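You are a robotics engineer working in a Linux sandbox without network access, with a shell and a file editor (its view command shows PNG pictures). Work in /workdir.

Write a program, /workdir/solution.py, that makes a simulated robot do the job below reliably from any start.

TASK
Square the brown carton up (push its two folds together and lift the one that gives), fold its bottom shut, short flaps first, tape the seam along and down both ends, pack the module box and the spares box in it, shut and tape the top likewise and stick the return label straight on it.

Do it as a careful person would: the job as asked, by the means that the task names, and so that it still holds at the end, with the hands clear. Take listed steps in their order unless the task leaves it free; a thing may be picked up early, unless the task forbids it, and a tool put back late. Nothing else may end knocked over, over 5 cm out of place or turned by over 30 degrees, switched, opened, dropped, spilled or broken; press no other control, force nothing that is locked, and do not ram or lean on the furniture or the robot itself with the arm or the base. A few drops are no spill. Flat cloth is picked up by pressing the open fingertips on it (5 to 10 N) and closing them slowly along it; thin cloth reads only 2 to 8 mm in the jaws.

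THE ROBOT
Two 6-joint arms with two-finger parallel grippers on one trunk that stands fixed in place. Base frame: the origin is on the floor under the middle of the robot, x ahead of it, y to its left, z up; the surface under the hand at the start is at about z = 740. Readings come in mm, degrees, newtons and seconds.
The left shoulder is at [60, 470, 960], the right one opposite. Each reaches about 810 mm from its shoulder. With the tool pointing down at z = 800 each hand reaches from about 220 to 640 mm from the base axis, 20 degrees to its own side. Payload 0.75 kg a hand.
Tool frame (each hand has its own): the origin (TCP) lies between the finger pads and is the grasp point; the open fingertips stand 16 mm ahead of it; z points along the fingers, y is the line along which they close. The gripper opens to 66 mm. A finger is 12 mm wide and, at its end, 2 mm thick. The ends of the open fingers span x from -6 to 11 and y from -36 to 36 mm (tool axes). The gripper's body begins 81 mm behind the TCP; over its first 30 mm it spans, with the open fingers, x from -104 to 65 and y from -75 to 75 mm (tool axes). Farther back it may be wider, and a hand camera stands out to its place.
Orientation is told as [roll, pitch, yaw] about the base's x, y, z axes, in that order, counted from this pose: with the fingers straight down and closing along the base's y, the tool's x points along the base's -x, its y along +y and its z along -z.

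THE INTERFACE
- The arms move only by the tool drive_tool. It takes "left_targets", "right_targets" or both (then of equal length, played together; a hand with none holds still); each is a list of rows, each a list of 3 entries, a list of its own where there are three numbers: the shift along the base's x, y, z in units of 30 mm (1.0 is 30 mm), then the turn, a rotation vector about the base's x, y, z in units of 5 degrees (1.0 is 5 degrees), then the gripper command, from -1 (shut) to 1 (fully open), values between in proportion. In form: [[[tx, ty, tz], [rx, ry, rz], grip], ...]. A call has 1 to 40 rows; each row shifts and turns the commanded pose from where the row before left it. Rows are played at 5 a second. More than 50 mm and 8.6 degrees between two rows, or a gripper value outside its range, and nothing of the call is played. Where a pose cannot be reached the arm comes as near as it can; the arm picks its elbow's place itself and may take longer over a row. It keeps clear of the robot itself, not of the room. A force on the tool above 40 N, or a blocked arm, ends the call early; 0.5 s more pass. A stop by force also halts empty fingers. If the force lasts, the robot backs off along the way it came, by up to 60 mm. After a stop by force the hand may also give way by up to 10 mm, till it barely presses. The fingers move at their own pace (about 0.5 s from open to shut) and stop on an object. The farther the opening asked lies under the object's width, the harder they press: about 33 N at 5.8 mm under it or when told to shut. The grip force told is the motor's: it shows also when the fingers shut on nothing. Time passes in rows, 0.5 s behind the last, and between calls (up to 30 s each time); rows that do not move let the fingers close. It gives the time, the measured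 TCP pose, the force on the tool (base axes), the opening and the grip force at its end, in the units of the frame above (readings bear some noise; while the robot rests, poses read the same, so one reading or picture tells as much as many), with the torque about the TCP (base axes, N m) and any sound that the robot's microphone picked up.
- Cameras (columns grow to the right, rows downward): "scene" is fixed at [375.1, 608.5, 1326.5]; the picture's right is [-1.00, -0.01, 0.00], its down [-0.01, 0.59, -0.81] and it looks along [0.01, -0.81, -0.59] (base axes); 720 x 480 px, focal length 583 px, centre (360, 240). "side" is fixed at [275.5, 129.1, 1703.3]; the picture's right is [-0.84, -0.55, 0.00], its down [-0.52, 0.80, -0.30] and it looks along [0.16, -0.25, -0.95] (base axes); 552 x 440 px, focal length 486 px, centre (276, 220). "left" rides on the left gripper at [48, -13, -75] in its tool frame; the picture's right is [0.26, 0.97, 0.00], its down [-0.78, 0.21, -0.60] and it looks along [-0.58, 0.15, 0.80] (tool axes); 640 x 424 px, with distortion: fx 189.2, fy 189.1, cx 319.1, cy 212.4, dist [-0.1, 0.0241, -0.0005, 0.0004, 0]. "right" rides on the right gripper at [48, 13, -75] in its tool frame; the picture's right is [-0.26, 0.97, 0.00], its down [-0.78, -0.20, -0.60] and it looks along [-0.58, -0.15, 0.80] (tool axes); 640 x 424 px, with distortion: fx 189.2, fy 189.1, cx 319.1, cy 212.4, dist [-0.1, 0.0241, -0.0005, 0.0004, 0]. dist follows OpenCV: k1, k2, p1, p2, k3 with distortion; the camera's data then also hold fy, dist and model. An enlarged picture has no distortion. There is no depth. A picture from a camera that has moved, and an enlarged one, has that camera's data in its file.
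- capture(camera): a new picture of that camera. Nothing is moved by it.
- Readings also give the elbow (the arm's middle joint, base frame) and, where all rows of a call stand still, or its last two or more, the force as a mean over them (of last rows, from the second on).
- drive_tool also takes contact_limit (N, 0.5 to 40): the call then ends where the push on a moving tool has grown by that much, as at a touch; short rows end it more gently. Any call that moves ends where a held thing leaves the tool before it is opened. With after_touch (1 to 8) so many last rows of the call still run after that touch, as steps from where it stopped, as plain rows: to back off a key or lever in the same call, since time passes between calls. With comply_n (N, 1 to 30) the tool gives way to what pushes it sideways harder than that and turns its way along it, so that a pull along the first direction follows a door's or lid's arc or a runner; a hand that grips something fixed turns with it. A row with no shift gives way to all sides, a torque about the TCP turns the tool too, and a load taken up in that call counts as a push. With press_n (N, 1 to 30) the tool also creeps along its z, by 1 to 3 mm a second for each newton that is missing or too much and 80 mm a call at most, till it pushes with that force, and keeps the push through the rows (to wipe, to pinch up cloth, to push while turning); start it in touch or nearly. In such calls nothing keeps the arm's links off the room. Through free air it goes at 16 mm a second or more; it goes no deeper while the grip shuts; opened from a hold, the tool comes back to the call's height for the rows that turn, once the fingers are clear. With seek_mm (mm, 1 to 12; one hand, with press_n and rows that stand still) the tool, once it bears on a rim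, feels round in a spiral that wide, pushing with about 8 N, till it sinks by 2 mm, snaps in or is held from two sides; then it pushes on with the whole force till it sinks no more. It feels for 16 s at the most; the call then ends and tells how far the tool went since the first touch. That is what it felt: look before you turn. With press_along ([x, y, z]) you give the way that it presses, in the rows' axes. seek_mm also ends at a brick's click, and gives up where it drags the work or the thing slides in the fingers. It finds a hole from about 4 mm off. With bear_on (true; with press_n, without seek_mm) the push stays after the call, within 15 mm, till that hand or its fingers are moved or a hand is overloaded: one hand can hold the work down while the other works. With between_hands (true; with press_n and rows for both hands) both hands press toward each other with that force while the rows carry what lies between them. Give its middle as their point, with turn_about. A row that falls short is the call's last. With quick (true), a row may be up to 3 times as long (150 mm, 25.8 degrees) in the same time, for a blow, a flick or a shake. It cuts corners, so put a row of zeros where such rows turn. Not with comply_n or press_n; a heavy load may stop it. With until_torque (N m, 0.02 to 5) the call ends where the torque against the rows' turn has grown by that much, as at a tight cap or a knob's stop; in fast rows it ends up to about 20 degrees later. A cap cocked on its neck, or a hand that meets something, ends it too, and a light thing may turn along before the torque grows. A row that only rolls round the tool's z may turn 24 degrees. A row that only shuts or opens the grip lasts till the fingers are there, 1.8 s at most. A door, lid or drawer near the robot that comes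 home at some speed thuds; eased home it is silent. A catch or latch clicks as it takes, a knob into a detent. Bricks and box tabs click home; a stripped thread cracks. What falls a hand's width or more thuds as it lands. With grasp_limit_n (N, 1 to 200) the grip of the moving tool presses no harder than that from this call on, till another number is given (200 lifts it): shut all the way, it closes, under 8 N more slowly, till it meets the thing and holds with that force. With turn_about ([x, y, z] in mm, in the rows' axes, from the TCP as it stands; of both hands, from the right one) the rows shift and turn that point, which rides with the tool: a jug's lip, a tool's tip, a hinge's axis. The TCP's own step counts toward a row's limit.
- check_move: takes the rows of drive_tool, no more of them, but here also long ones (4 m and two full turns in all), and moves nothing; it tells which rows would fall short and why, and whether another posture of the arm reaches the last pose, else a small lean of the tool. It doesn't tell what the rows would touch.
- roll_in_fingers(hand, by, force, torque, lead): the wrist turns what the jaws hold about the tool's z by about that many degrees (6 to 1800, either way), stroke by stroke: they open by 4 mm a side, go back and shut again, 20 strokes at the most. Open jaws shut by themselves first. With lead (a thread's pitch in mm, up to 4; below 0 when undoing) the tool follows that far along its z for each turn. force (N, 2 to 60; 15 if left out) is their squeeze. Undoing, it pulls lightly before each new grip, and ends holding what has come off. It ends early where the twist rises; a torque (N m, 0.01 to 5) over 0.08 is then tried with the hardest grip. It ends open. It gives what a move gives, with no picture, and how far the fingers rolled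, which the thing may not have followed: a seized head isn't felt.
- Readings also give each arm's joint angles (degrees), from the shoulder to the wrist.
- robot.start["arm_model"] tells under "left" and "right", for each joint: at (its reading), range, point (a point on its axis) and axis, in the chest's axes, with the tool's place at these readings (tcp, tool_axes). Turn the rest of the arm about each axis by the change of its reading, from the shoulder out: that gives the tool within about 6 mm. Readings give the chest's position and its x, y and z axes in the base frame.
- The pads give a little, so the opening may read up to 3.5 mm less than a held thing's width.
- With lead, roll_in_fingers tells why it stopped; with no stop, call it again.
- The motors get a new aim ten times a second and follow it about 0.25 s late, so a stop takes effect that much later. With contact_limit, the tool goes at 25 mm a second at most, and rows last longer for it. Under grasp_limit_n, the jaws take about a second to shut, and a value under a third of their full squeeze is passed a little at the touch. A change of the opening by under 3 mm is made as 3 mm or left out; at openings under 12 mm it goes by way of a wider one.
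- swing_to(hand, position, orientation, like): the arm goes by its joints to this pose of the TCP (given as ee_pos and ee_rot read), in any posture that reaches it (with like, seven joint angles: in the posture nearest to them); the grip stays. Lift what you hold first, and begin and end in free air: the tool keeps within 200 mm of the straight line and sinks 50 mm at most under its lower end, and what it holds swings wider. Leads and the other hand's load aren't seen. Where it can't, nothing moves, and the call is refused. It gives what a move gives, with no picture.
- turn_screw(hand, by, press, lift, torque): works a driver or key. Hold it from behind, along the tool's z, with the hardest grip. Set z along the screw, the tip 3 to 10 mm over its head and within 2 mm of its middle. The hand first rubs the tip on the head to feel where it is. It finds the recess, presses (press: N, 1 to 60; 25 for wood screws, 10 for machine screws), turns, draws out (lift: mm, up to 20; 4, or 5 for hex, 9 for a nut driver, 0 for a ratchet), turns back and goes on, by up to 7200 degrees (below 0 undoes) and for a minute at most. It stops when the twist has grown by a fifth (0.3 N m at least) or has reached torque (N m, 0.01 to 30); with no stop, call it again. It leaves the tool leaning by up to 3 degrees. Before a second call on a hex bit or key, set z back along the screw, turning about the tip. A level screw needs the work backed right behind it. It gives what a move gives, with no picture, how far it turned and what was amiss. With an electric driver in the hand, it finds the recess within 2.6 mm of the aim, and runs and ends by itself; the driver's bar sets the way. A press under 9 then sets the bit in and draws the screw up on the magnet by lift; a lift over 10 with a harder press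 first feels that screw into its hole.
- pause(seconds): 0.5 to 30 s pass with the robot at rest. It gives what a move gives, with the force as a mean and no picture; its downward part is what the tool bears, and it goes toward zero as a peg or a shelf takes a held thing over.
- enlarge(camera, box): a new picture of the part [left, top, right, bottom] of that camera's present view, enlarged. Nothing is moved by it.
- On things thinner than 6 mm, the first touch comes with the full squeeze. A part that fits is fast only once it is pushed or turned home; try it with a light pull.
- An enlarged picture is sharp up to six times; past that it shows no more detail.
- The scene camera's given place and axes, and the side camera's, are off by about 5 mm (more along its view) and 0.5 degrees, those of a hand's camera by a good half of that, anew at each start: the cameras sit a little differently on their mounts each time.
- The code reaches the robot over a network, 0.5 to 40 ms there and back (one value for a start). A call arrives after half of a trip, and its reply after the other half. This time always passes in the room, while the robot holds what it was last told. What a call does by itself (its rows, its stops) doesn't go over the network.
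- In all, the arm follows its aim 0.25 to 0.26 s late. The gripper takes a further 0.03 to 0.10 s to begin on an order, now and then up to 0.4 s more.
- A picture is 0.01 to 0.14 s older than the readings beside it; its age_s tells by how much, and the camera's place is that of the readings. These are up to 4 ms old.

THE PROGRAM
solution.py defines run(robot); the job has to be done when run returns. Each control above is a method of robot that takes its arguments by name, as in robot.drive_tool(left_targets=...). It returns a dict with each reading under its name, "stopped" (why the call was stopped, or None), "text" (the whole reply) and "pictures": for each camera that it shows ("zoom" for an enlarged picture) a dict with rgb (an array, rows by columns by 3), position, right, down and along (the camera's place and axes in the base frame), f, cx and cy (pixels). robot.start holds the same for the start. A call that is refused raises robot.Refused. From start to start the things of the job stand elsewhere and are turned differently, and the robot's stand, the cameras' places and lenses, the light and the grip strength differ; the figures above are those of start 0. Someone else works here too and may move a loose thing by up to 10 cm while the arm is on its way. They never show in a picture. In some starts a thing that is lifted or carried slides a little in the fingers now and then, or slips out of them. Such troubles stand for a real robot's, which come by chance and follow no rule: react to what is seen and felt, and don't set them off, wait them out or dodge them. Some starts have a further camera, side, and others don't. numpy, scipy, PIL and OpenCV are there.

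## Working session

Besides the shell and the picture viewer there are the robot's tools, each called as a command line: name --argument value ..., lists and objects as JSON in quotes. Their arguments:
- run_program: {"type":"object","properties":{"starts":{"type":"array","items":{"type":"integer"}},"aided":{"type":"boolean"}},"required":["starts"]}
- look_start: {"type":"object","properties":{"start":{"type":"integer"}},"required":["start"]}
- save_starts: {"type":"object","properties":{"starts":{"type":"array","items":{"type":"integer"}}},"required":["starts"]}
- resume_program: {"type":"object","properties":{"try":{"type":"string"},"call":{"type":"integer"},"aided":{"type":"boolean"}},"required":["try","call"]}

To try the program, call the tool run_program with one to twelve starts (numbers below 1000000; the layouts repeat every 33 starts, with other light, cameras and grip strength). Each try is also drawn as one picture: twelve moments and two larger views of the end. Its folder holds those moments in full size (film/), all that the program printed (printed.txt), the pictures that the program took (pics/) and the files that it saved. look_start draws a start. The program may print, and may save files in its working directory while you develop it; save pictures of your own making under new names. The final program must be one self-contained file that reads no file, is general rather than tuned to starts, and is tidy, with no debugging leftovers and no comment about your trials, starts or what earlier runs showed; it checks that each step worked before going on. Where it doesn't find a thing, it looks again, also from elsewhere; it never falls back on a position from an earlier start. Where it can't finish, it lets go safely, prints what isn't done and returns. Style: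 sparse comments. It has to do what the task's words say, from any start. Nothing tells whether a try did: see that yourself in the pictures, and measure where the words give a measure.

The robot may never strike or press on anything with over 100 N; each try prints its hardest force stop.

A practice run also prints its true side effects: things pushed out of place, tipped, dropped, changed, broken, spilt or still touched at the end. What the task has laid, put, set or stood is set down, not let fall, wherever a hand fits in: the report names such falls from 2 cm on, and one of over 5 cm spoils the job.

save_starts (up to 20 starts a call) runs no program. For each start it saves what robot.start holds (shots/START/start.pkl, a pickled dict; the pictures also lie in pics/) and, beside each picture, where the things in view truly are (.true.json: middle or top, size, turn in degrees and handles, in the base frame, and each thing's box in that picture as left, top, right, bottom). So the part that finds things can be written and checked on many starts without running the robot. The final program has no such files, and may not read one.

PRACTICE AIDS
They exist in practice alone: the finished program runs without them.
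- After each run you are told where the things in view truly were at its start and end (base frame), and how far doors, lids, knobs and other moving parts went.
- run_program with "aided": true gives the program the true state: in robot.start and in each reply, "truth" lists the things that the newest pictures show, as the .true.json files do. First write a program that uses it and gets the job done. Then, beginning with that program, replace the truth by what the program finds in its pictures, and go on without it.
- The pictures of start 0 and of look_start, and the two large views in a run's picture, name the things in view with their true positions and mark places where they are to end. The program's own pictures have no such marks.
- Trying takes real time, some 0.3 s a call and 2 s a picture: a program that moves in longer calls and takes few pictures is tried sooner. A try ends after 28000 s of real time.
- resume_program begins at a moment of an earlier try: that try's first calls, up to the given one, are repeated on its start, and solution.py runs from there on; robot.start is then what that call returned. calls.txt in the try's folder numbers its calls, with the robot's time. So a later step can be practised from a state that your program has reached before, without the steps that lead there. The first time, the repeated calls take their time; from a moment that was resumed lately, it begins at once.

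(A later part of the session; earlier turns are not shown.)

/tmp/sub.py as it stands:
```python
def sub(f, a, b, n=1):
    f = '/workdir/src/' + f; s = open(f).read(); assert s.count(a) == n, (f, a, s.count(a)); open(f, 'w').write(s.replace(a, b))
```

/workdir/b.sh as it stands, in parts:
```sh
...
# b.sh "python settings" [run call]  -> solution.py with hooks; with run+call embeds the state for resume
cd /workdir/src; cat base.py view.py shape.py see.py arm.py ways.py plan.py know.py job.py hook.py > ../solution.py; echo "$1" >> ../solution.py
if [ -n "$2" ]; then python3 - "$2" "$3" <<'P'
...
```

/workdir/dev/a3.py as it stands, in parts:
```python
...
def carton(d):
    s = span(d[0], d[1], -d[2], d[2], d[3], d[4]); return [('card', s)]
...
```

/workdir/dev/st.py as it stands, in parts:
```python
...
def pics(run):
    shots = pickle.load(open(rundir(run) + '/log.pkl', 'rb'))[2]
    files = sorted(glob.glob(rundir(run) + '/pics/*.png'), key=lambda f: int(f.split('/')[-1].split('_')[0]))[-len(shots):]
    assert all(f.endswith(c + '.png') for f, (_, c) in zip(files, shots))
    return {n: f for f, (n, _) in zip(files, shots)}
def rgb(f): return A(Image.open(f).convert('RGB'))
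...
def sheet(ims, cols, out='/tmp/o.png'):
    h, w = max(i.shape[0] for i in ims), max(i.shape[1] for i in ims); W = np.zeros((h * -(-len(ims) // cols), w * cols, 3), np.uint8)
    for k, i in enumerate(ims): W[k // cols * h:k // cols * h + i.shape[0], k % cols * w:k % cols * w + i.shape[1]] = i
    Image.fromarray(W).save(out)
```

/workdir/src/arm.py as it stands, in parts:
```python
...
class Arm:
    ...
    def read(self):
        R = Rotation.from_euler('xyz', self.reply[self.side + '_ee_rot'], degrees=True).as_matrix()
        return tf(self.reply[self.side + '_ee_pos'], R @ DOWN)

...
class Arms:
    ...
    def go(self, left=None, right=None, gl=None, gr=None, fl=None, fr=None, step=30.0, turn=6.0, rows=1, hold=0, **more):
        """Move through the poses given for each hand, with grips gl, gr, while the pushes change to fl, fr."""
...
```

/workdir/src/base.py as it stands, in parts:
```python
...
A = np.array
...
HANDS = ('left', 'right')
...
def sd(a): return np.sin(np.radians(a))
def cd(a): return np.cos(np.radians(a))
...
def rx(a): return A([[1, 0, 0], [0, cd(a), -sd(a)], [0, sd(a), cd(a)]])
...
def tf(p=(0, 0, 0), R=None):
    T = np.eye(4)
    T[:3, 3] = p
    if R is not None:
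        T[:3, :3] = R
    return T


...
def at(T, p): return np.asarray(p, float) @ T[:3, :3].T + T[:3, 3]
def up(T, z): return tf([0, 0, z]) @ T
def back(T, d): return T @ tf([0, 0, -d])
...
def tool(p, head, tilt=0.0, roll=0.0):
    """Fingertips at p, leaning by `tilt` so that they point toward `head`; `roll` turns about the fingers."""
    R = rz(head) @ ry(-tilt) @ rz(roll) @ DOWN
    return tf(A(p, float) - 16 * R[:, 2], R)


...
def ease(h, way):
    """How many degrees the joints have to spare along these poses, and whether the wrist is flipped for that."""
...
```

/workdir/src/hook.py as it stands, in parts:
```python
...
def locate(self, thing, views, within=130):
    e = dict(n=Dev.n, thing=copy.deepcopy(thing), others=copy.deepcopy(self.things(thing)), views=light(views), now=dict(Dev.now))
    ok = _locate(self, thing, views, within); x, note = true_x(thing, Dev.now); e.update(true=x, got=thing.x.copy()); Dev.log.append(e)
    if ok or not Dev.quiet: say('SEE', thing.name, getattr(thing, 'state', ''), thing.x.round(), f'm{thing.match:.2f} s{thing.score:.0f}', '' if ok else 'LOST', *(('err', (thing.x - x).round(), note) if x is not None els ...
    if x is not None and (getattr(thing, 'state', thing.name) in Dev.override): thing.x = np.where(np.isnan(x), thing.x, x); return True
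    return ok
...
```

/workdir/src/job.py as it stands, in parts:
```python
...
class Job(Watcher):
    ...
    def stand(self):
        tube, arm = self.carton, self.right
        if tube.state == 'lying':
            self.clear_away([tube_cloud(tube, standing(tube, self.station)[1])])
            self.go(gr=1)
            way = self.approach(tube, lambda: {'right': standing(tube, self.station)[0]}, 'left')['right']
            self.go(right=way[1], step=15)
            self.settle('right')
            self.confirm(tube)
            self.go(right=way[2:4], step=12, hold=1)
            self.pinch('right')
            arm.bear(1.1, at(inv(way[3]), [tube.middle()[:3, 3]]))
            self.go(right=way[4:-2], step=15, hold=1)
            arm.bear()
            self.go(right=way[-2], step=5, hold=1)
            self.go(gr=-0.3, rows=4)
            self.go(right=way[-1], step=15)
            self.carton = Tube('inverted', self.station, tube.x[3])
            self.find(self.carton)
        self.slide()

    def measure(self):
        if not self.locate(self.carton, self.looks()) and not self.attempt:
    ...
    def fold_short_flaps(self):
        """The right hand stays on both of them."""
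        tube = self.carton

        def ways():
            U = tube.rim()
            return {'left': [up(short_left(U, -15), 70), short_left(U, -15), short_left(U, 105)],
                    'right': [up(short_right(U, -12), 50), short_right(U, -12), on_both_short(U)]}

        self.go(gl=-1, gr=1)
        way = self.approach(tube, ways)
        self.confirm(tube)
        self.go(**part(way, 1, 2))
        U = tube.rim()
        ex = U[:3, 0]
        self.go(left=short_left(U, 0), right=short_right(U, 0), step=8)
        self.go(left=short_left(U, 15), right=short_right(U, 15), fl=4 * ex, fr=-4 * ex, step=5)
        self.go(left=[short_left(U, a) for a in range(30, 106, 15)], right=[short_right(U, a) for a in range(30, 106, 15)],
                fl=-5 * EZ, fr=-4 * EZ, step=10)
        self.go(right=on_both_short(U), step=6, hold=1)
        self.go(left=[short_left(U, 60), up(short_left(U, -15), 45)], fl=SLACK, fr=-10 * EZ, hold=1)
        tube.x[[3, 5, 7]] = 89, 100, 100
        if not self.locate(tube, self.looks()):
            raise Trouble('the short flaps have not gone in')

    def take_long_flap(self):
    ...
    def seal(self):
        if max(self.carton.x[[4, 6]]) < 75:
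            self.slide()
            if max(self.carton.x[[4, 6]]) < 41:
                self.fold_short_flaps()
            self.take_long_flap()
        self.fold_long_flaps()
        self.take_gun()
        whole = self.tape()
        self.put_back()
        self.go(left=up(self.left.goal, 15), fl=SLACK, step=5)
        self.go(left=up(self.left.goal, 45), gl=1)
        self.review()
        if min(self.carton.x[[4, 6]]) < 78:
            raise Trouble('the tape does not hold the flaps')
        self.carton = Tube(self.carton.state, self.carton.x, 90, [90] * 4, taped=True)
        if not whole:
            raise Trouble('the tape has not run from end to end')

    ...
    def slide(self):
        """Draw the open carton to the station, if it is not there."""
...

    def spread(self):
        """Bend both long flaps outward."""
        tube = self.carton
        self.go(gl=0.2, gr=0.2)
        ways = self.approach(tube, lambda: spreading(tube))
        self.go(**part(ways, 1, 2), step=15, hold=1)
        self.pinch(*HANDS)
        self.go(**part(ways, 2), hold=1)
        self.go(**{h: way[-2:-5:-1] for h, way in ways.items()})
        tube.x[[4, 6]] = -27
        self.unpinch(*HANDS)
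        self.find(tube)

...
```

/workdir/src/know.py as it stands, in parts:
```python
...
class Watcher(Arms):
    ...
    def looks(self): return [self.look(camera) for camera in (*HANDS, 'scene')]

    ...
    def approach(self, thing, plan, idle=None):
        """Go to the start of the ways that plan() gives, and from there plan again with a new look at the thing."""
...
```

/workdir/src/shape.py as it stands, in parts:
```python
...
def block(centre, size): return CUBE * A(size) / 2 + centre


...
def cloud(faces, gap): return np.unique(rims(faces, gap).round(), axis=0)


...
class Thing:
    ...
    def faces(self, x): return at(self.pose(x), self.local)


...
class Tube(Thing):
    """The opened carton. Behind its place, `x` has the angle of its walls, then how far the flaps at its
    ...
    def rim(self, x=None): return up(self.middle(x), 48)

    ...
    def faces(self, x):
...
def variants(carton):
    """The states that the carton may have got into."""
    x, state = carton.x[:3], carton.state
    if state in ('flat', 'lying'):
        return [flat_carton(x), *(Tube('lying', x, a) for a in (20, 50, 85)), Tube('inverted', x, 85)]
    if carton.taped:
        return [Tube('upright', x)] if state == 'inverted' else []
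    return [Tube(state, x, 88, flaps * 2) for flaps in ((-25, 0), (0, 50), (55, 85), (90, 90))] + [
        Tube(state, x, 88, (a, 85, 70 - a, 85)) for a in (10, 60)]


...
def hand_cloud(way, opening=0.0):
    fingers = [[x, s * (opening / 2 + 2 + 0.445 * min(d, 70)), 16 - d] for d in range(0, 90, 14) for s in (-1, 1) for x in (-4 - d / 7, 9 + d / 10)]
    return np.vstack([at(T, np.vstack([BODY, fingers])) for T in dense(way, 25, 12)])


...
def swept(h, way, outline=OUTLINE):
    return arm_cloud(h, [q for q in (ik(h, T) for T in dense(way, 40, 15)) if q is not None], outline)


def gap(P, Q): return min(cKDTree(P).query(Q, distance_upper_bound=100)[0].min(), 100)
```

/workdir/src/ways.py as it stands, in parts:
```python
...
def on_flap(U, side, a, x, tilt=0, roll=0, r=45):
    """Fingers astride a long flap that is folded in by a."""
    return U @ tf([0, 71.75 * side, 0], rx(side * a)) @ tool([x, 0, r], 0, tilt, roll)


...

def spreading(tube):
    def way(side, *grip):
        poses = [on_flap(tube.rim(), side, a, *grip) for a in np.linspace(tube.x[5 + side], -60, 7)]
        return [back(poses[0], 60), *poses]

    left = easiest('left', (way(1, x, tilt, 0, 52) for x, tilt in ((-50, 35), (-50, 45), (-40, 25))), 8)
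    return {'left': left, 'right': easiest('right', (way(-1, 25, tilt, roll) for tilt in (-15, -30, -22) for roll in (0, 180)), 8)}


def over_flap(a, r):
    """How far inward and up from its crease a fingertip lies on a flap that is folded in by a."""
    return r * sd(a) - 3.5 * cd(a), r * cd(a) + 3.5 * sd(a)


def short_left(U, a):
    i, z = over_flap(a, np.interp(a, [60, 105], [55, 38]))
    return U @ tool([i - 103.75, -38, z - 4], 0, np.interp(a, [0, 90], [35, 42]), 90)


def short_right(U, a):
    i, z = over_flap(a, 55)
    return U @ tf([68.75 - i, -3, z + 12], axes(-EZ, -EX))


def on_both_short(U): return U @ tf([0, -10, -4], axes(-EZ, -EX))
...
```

View /tmp/o.png

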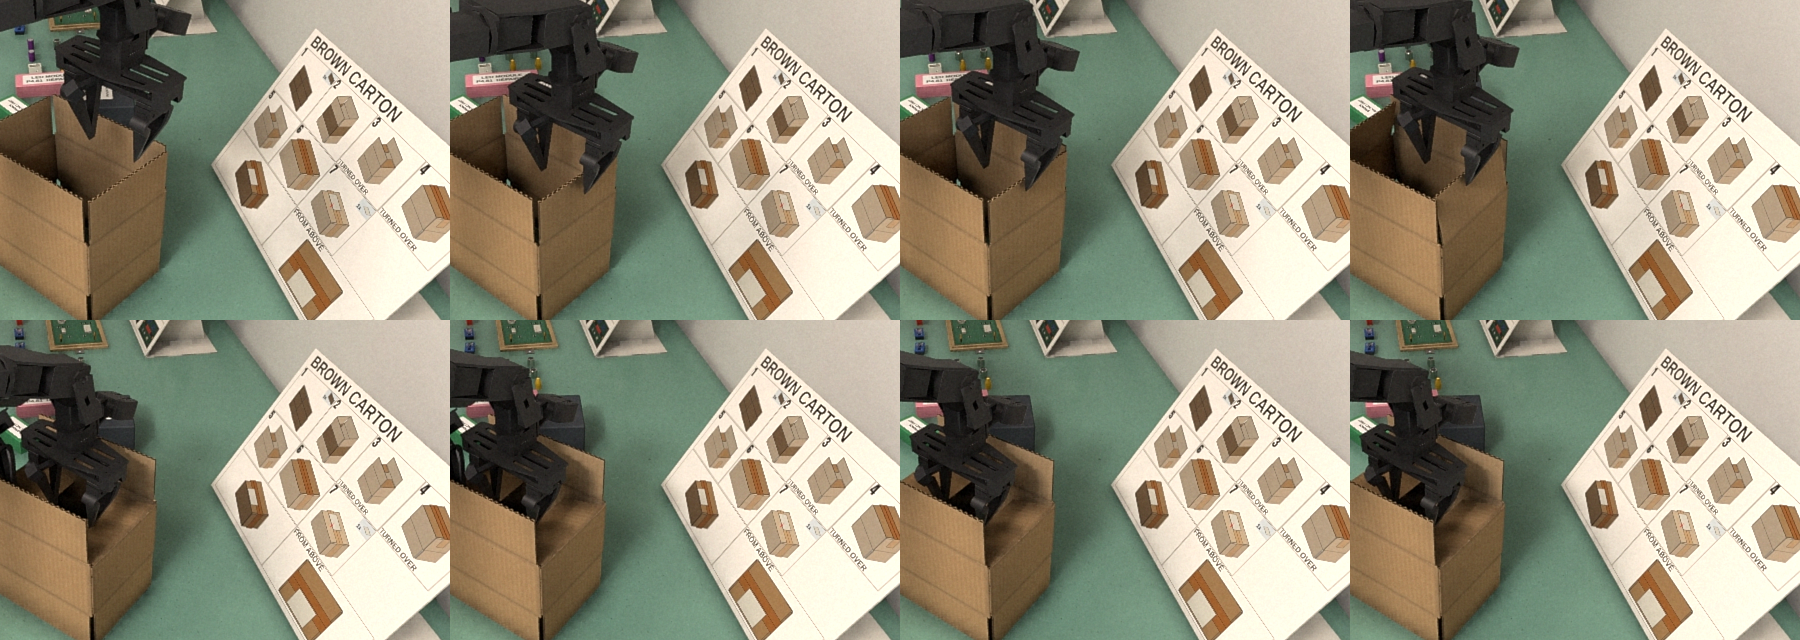

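```bash
cd /workdir; cat > /tmp/t.py <<'E'
exec(open('/workdir/dev/st.py').read())
P = pics('115_start14'); ks = [143,144,145,152,153,154]
sheet([cv2.convertScaleAbs(rgb(P[k]), alpha=1.4)[:424, -640:] for k in ks], 3)
E
python3 /tmp/t.py; W=170 ./L 115_start14 160 200 | grep "SEE\|fold_s"; grep -h -A3 "fold_s.*" runs/10[89]*/log.txt runs/11[45]*/log.txt | grep "SEE carton" | grep " 1[01][0-9] \| 9[0-9] " | cut -c1-110 | head -20
```

```text
[164] SEE carton inverted [389 -152 29 70 5 100 -2 98] m0.52 s93 err [0 -4 -3 3 5 99 -1 96] z859 up-1.000 of [92, 49, 94, 26, 31, 33, 39]
[169] SEE carton inverted [386 -146 32 66 -1 100 0 99] m0.81 s172 err [-3 2 1 -1 -1 99 1 97] z859 up-1.000
[179] SEE carton inverted [403 -178 -46 71 1 100 -1 99] m0.81 s195 err [-3 2 0 1 2 99 0 97] z859 up-1.000
[179] MARK fold_short_flaps
[180] fold_s:1611 l [352 -69 1055] e[1 -1 4] F[2 -4 5] | r [313 -257 1050] e[-1 1 -1] 1d F[2 4 2] o
[181] fold_s:1612 l [293 -115 1028] e[1 1 1] F[0 -2 5] | r [459 -240 1005] e[0 0 -2] F[-9 -5 -4] o
[184] SEE carton inverted [403 -177 -46 70 -1 100 2 98] m0.66 s116 err [-3 2 0 0 -1 99 3 97] z859 up-1.000
[185] fold_s:1612 l [293 -115 1026] e[1 1 0] F[-3 14 -5] | r [459 -240 1006] e[0 -1 -1] F[-3 -1 -1] o
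[188] SEE carton inverted [404 -177 -46 70 -2 100 3 97] m0.67 s116 err [-3 2 0 1 -1 99 4 96] z859 up-1.000
[189] fold_s:1614 l [291 -117 960] e[-1 -1 4] 1d F[0 0 4] | r [459 -240 956] e[0 0 -1] F[1 1 5] o
[190] fold_s:1617 l [301 -127 962] e[-1 0 3] F[-5 16 -2] | r [453 -233 956] e[2 -2 -3] F[13 7 2] o
[191] fold_s:1618 l [315 -137 964] e[3 -1 6] 1d F[-4 11 -1] | r [438 -215 957] e[-3 6 -1] 1d F[13 7 1] o
[192] fold_s:1619 l [328 -152 885] e[-2 4 -12] 1d F[3 -16 -2] | r [409 -191 889] e[-2 -1 -4] 1d F[2 0 4] o
[193] fold_s:1621 r [401 -187 889] e[5 -3 1] 1d F[12 7 4] o
[194] fold_s:1622 l [292 -116 999] e[0 0 -3] F[2 -7 -1] | r [397 -186 889] e[1 -2 1] 1d F[9 7 11] o
[197] SEE carton inverted [403 -177 -46 89 -1 100 2 100] m0.18 s9 LOST err [13 -4 -84 48 -1 99 5 99] z859 up-1.000
[197] TROUBLE the short flaps have not gone in seal:1751 g:2086 fold_short_flaps:1625
[154] SEE carton inverted [416 -177 -43 88 1 101 3 100] m0.77 s84 err [-7 2 -0 -0 -0 -9 2 0] z859 up-1.000
[442] SEE carton upright [429 -178 -47 90 -26 0 -25 2] m0.78 s123 err [-8 1 -0 -0 2 0 1 2] z790 up1.000
[446] SEE carton upright [429 -177 -47 90 -26 0 -25 2] m0.79 s130 err [-8 1 -0 -0 1 0 2 2] z790 up1.000
[455] SEE carton upright [430 -177 -47 89 -27 100 -24 106] m0.85 s97 err [-7 2 0 -1 1 -5 2 0] z790 up1.000
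[176] SEE carton inverted [414 -171 -45 91 0 102 5 101] m0.82 s159 err [-2 0 -0 -0 -1 -6 5 1] z859 up-1.000
[466] SEE carton upright [421 -182 -49 90 -26 0 -25 4] m0.80 s178 err [-4 -2 -1 2 1 0 1 4] z790 up1.000
[470] SEE carton upright [421 -182 -49 90 -26 0 -26 4] m0.82 s177 err [-4 -2 -1 2 1 0 1 4] z790 up1.000
[479] SEE carton upright [422 -180 -48 89 -27 106 -22 104] m0.81 s136 err [-3 -0 -1 0 1 -2 5 -1] z790 up1.000
[160] SEE carton inverted [400 -172 -46 92 -2 102 2 101] m0.85 s141 err [1 -1 -0 -1 -1 -7 4 8] z859 up-1.000
[214] SEE carton inverted [419 -170 -43 92 -3 102 3 100] m0.83 s160 err [6 3 1 -0 -1 -8 5 5] z859 up-1.000
[501] SEE carton upright [429 -178 -49 90 -26 1 -29 4] m0.80 s166 err [3 -0 -2 2 1 1 -3 4] z790 up1.000
[505] SEE carton upright [429 -177 -49 90 -26 1 -29 4] m0.80 s164 err [3 -0 -2 2 2 1 -3 4] z790 up1.000
[514] SEE carton upright [430 -176 -48 89 -26 102 -26 100] m0.81 s116 err [5 1 -1 1 1 -5 -0 -2] z790 up1.000
[167] SEE carton inverted [376 -175 -46 92 -0 100 7 104] m0.80 s143 err [-2 -5 -1 1 -1 -8 5 6] z859 up-1.000
[224] SEE carton inverted [366 -171 -44 93 -0 103 3 101] m0.81 s102 err [-1 3 -1 0 1 -7 5 3] z859 up-1.000
[518] SEE carton upright [379 -175 -48 90 -27 1 -24 6] m0.85 s135 err [-1 5 -0 2 1 1 2 7] z790 up1.000
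[522] SEE carton upright [379 -175 -48 90 -27 0 -24 6] m0.84 s136 err [-0 5 -0 2 1 0 2 7] z790 up1.000
[531] SEE carton upright [379 -176 -48 89 -27 100 -25 102] m0.75 s84 err [0 4 -0 2 1 -6 1 -1] z790 up1.000
[161] SEE carton inverted [403 -167 -45 92 -4 105 3 102] m0.89 s150 err [3 1 0 -1 -2 -4 5 11] z859 up-1.000
[454] SEE carton upright [410 -180 -49 90 -26 0 -34 2] m0.73 s117 err [-2 -3 -2 2 1 1 -7 2] z790 up1.000
```

View /tmp/o.png

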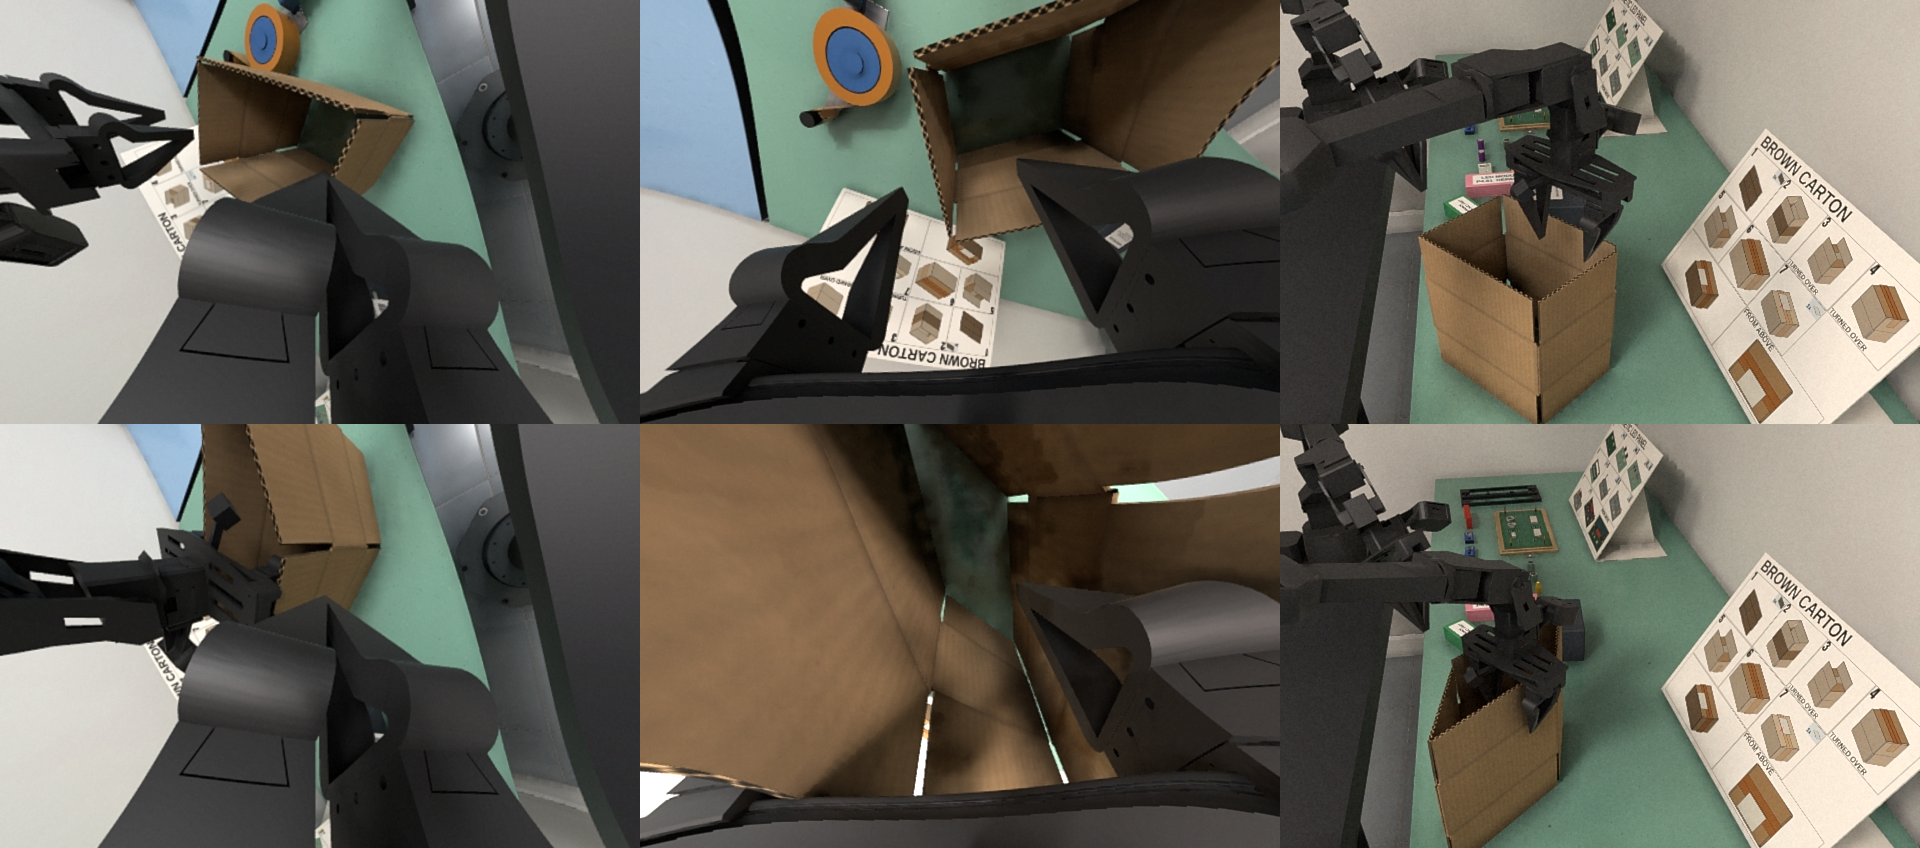

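```bash
cd /workdir; cat > /tmp/t.py <<'E'
exec(open('/workdir/dev/st.py').read())
def SL(U, a, y, lean, t1):
    i, z = over_flap(a, np.interp(a, [60, 105], [55, 38]))
    return U @ tf([i - 103.75, y, z - 4], rx(np.interp(a, [20, 90], lean))) @ tool([0, 0, 0], 0, np.interp(a, [0, 90], [35, t1]), 90)
for y, lean, t1 in ((-38, (0, 0), 42), (-12, (0, 0), 42), (-12, (0, 0), 52), (-12, (0,0), 58), (-12, (12, 12), 42), (-12, (0, 15), 42), (-12, (15, 15), 45), (-12, (-15, -15), 42), (-12, (-20, -20), 45)):
    out = []
    for st, fl in (('inverted', 0), ('upright', -25)):
        es = []
        for sx in (380, 430):
            tube = Tube(st, [sx, -178, -46], 90, [fl, 0, fl, 0]); U = tube.rim()
            way = [up(SL(U, -15, y, lean, t1), 70)] + [SL(U, a, y, lean, t1) for a in range(-15, 106, 15)]
            es.append(round(ease('left', way)[0]))
        R = hand_cloud([on_both_short(U)], 66); Rd = at(on_both_short(U), np.vstack([cloud(np.vstack([block([0, 0, -94], [36, 172, 32]), block([47.5, 0, -87.5], [35, 60, 45]), block([-61, 0, -117.5], [86, 48, 45]), block([0, 0, -170], [60, 60, 120])]), 4)]))
        B = cloud(np.vstack([block([0, 0, -94], [36, 146, 32]), block([47.5, 0, -87.5], [35, 60, 45]), block([-61, 0, -117.5], [86, 48, 45]), block([0, 0, -170], [60, 60, 120])]), 4)
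        L = np.vstack([at(T, B) for T in way[-4:]])
        F = tube.faces(tube.x); flaps = cloud(np.vstack([F[6:12], F[42:48]]), 4)
        out.append((es, 'hands', round(gap(L, np.vstack([R, Rd]))), 'flaps', round(gap(np.vstack([hand_cloud(way[1:]), L]), flaps))))
    print(y, lean, t1, *out)
E
python3 /tmp/t.py
```

```text
-38 (0, 0) 42 ([24, 18], 'hands', 3, 'flaps', 2) ([20, 16], 'hands', 3, 'flaps', 4)
-12 (0, 0) 42 ([27, 22], 'hands', 2, 'flaps', 1) ([23, 18], 'hands', 2, 'flaps', 22)
-12 (0, 0) 52 ([17, 26], 'hands', 8, 'flaps', 8) ([15, 12], 'hands', 8, 'flaps', 24)
-12 (0, 0) 58 ([13, 9], 'hands', 16, 'flaps', 14) ([15, 11], 'hands', 16, 'flaps', 27)
-12 (12, 12) 42 ([23, 17], 'hands', 2, 'flaps', 0) ([19, 15], 'hands', 2, 'flaps', 3)
-12 (0, 15) 42 ([23, 18], 'hands', 2, 'flaps', 1) ([18, 14], 'hands', 2, 'flaps', 1)
-12 (15, 15) 45 ([23, 18], 'hands', 2, 'flaps', 2) ([19, 15], 'hands', 2, 'flaps', 2)
-12 (-15, -15) 42 ([31, 26], 'hands', 1, 'flaps', 17) ([25, 21], 'hands', 1, 'flaps', 19)
-12 (-20, -20) 45 ([27, 28], 'hands', 0, 'flaps', 22) ([10, 18], 'hands', 0, 'flaps', 20)
```

```bash
cd /workdir/src; PYTHONPATH=/tmp python3 - <<'E'
from sub import sub
sub('ways.py', '''def spreading(tube):
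    def way(side, *grip):
        poses = [on_flap(tube.rim(), side, a, *grip) for a in np.linspace(tube.x[5 + side], -60, 7)]
        return [back(poses[0], 60), *poses]
''', '''def bending(tube, walls, flaps):
    """Each hand pinches a long flap; they bring the walls and these flaps to the given angles."""
    def way(side, *grip):
        angles = np.linspace(tube.x[[3, 5 + side]], [walls, flaps], 7)
        poses = [on_flap(tube.rim() @ tf(70 * side * A([cd(a), sd(a) - 1, 0])), side, b, *grip) for a, b in angles]
        return [back(poses[0], 60), *poses]
''')
sub('ways.py', '''    return U @ tool([i - 103.75, -38, z - 4], 0, np.interp(a, [0, 90], [35, 42]), 90)
''', '''    return U @ tool([i - 103.75, -5, z - 4], 0, np.interp(a, [0, 90], [35, 55])) @ tf([np.interp(a, [20, 75], [6, -11]), 0, 0])
''')
sub('job.py', '''    def spread(self):
        """Bend both long flaps outward."""
        tube = self.carton
        self.go(gl=0.2, gr=0.2)
        ways = self.approach(tube, lambda: spreading(tube))
''', '''    def bend(self, walls, flaps):
        """Bend the walls or the long flaps to these angles, and let them spring back."""
        tube = self.carton
        self.go(gl=0.2, gr=0.2)
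        ways = self.approach(tube, lambda: bending(tube, walls, flaps))
''')
sub('job.py', '''        tube.x[[4, 6]] = -27
''', '''        tube.x[[3, 4, 6]] = min(walls, 90), 0.45 * flaps, 0.45 * flaps
''')
sub('job.py', '''        self.slide()
        self.spread()
''', '''        self.slide()
        self.bend(90, -60)
''')
sub('job.py', '''        if max(self.carton.x[[4, 6]]) < 75:
            self.slide()
''', '''        if max(self.carton.x[[4, 6]]) < 75:
            self.slide()
            if self.carton.x[3] < 77:
                self.bend(132, 0)
                self.slide()
''')
sub('job.py', "        self.go(gl=-1, gr=1)\n        way = self.approach(tube, ways)", "        self.go(gl=0.4, gr=1)\n        way = self.approach(tube, ways)")
sub('job.py', '''        tube.x[[3, 5, 7]] = 89, 100, 100
        if not self.locate(tube, self.looks()):
            raise''', '''        tube.x[[3, 5, 7]] = 89, 100, 100
        if not self.locate(tube, self.looks()) or tube.x[3] < 80:
            tube.x[[3, 5, 7]] = 70, 0, 0
            raise''')
sub('shape.py', '''        Tube(state, x, 88, (a, 85, 70 - a, 85)) for a in (10, 60)]
''', '''        Tube(state, x, 88, (a, 85, 70 - a, 85)) for a in (10, 60)] + [Tube(state, x, 60)] * (state == 'inverted')
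''')
E
cat > /tmp/t.py <<'E'
exec(open('/workdir/dev/st.py').read())
for st, fl in (('inverted', 0), ('upright', -25)):
    es = []
    for sx in (365, 400, 445):
      for yaw in (-55, -37):
        tube = Tube(st, [sx, -178, yaw], 90, [fl, 0, fl, 0]); U = tube.rim()
        way = [up(short_left(U, -15), 70)] + [short_left(U, a) for a in range(-15, 106, 15)]
        es.append(round(ease('left', way)[0]))
    R = hand_cloud([on_both_short(U), short_right(U, 105)], 66); L = hand_cloud(way[1:], 46)
    F = tube.faces(tube.x); flaps = cloud(np.vstack([F[6:12], F[42:48]]), 4)
    print(st, es, 'hands', round(gap(L, R)), 'flaps', round(gap(L, flaps)))
for a in (60, 70):
  for sx in (380, 430):
    tube = Tube('inverted', [sx, -178, -46], a); w = bending(tube, 132, 0)
    print(a, sx, [round(ease(h, w[h])[0]) for h in HANDS], round(gap(swept('left', w['left'][:2]), swept('right', w['right'][:2]))), round(gap(swept('left', w['left'][-1:]), swept('right', w['right'][-1:]))))
E
python3 /tmp/t.py; cd ..; W=170 ./L 115_start15 74 101
```

```text
inverted [21, 28, 18, 26, 19, 21] hands 8 flaps 10
upright [12, 22, 11, 20, 6, 17] hands 8 flaps 24
60 380 [13, 39] 22 100
60 430 [20, 36] 29 100
70 380 [23, 39] 40 100
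70 430 [24, 36] 51 100
[74] set_do:1430 l [267 336 774] e[-1 0 0] F[2 -1 3] w49.3
[75] set_do:1432 l [266 337 755] e[-2 2 -1] F[1 0 3] w49.3
[76] set_do:1435 l [266 337 755] e[-2 2 -1] F[1 0 3] o
[77] set_do:1438 l [269 335 818] e[1 -1 2] F[0 0 -6] o
[78] carry:1468 l [270 334 833] e[2 -1 2] 1d F[0 -1 -7] o
[79] park:1473 l [178 397 954] e[-1 1 0] F[4 -1 4] o | r [242 177 922] e[0 -1 -7] 1d F[5 16 -1] o
[82] SEE spares box [282 331 -22] m0.87 s69 err [5 -1 0] z756 t0
[83] drag:1484 l [177 396 954] e[-1 0 0] F[-2 2 2] | r [242 178 922] e[-1 -1 -7] 1d F[3 9 -4]
[84] drag:1485 r [286 -178 824] e[-4 0 1] F[5 7 -4]
[85] drag:1485 l [311 42 821] e[0 0 -1] F[-6 8 1]
[88] SEE carton flat [320 -7 -100] m0.80 s63 err [1 -4 1] z740 a2 up1.00
[89] drag:1485 l [307 39 822] e[-1 -2 0] F[-4 5 1] | r [290 -179 825] e[0 0 2] F[-4 -5 1]
[92] SEE carton flat [321 -6 -100] m0.73 s55 err [2 -2 1] z740 a2 up1.00
[93] drag:1485 l [308 40 821] e[-1 -2 -1] F[1 -2 1] | r [289 -180 822] e[-1 -2 -1] F[5 5 -5]
[96] SEE carton flat [320 -7 -100] m0.79 s60 err [1 -4 1] z740 a2 up1.00
[97] drag:1485 l [307 39 821] e[0 -2 -1] F[-1 4 0] | r [289 -179 824] e[-1 0 1] F[-3 -2 1]
[100] SEE carton flat [321 -6 -100] m0.73 s54 err [2 -2 1] z740 a2 up1.00
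[100] TROUBLE the carton does not stay in one place square_up:1515 make_room:1506 drag:1485 approach:1381
```

```bash
cd /workdir; ls; wc -l src/*.py; cat b.sh; cat S; cat L; ls runs | tail -20
```

```text
L
S
__pycache__
b.sh
dev
mont.py
pics
runs
shots
solution.py
src
start0
   242 src/arm.py
   194 src/base.py
   152 src/hook.py
   573 src/job.py
   133 src/know.py
   124 src/plan.py
   205 src/see.py
   187 src/shape.py
    24 src/t_sv.py
    90 src/view.py
   218 src/ways.py
  2142 total
#!/bin/bash
# b.sh "python settings" [run call]  -> solution.py with hooks; with run+call embeds the state for resume
cd /workdir/src; cat base.py view.py shape.py see.py arm.py ways.py plan.py know.py job.py hook.py > ../solution.py; echo "$1" >> ../solution.py
if [ -n "$2" ]; then python3 - "$2" "$3" <<'P'
import sys, pickle, zlib, base64, glob
S = pickle.load(open(glob.glob(f'/workdir/runs/{sys.argv[1]}*/log.pkl')[0], 'rb'))[1]
s = [s for s in S.values() if pickle.loads(s)[0] == int(sys.argv[2])][0]
open('/workdir/solution.py', 'a').write(f'Dev.STATE = {base64.b64encode(zlib.compress(s))!r}\n'); print('resume at call', pickle.loads(s)[0])
P
fi
python3 -m py_compile ../solution.py; python3 -m pyflakes ../solution.py 2>/dev/null | grep -v "imported but\|redefinition"
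#!/bin/bash
# S n : steps and troubles of the last n runs
cd /workdir; date; for r in $(ls -t runs | head -$1); do echo "== $r $(grep STEP runs/$r/log.txt | sed 's/\[\([0-9]*\)\] STEP \([0-9]*\).*/\2@\1/' | tr '\n' ' ')"; grep "TROUB\|CRASH\|HELD label\|SEE label \[" runs/$r/log.txt | sed 's/(the readings are from//' | cut -c1-190; done
#!/bin/bash
# L run from [to]
awk -v a=${2:-0} -v b=${3:-9999} '{n=substr($1,2)+0; if (n>=a && n<=b) print}' runs/$1*/log.txt | grep -v "tour:" | sed -e 's/ 0d / /g; s/-0\b/0/g; s/ w0.0//g; s/w66.0/o/g; s/w65.[0-9]/o/g; s/(the readings are.*//' | cut -c1-${W:-200}
108_start10
108_start4
108_start7
108_start9
109_start12
109_start13
109_start4
109_start9
110_start13
111_start13
112_start13
113_start13
114_start13
115_start14
115_start15
115_start17
115_start18
115_start20
115_start21
116_start14
```

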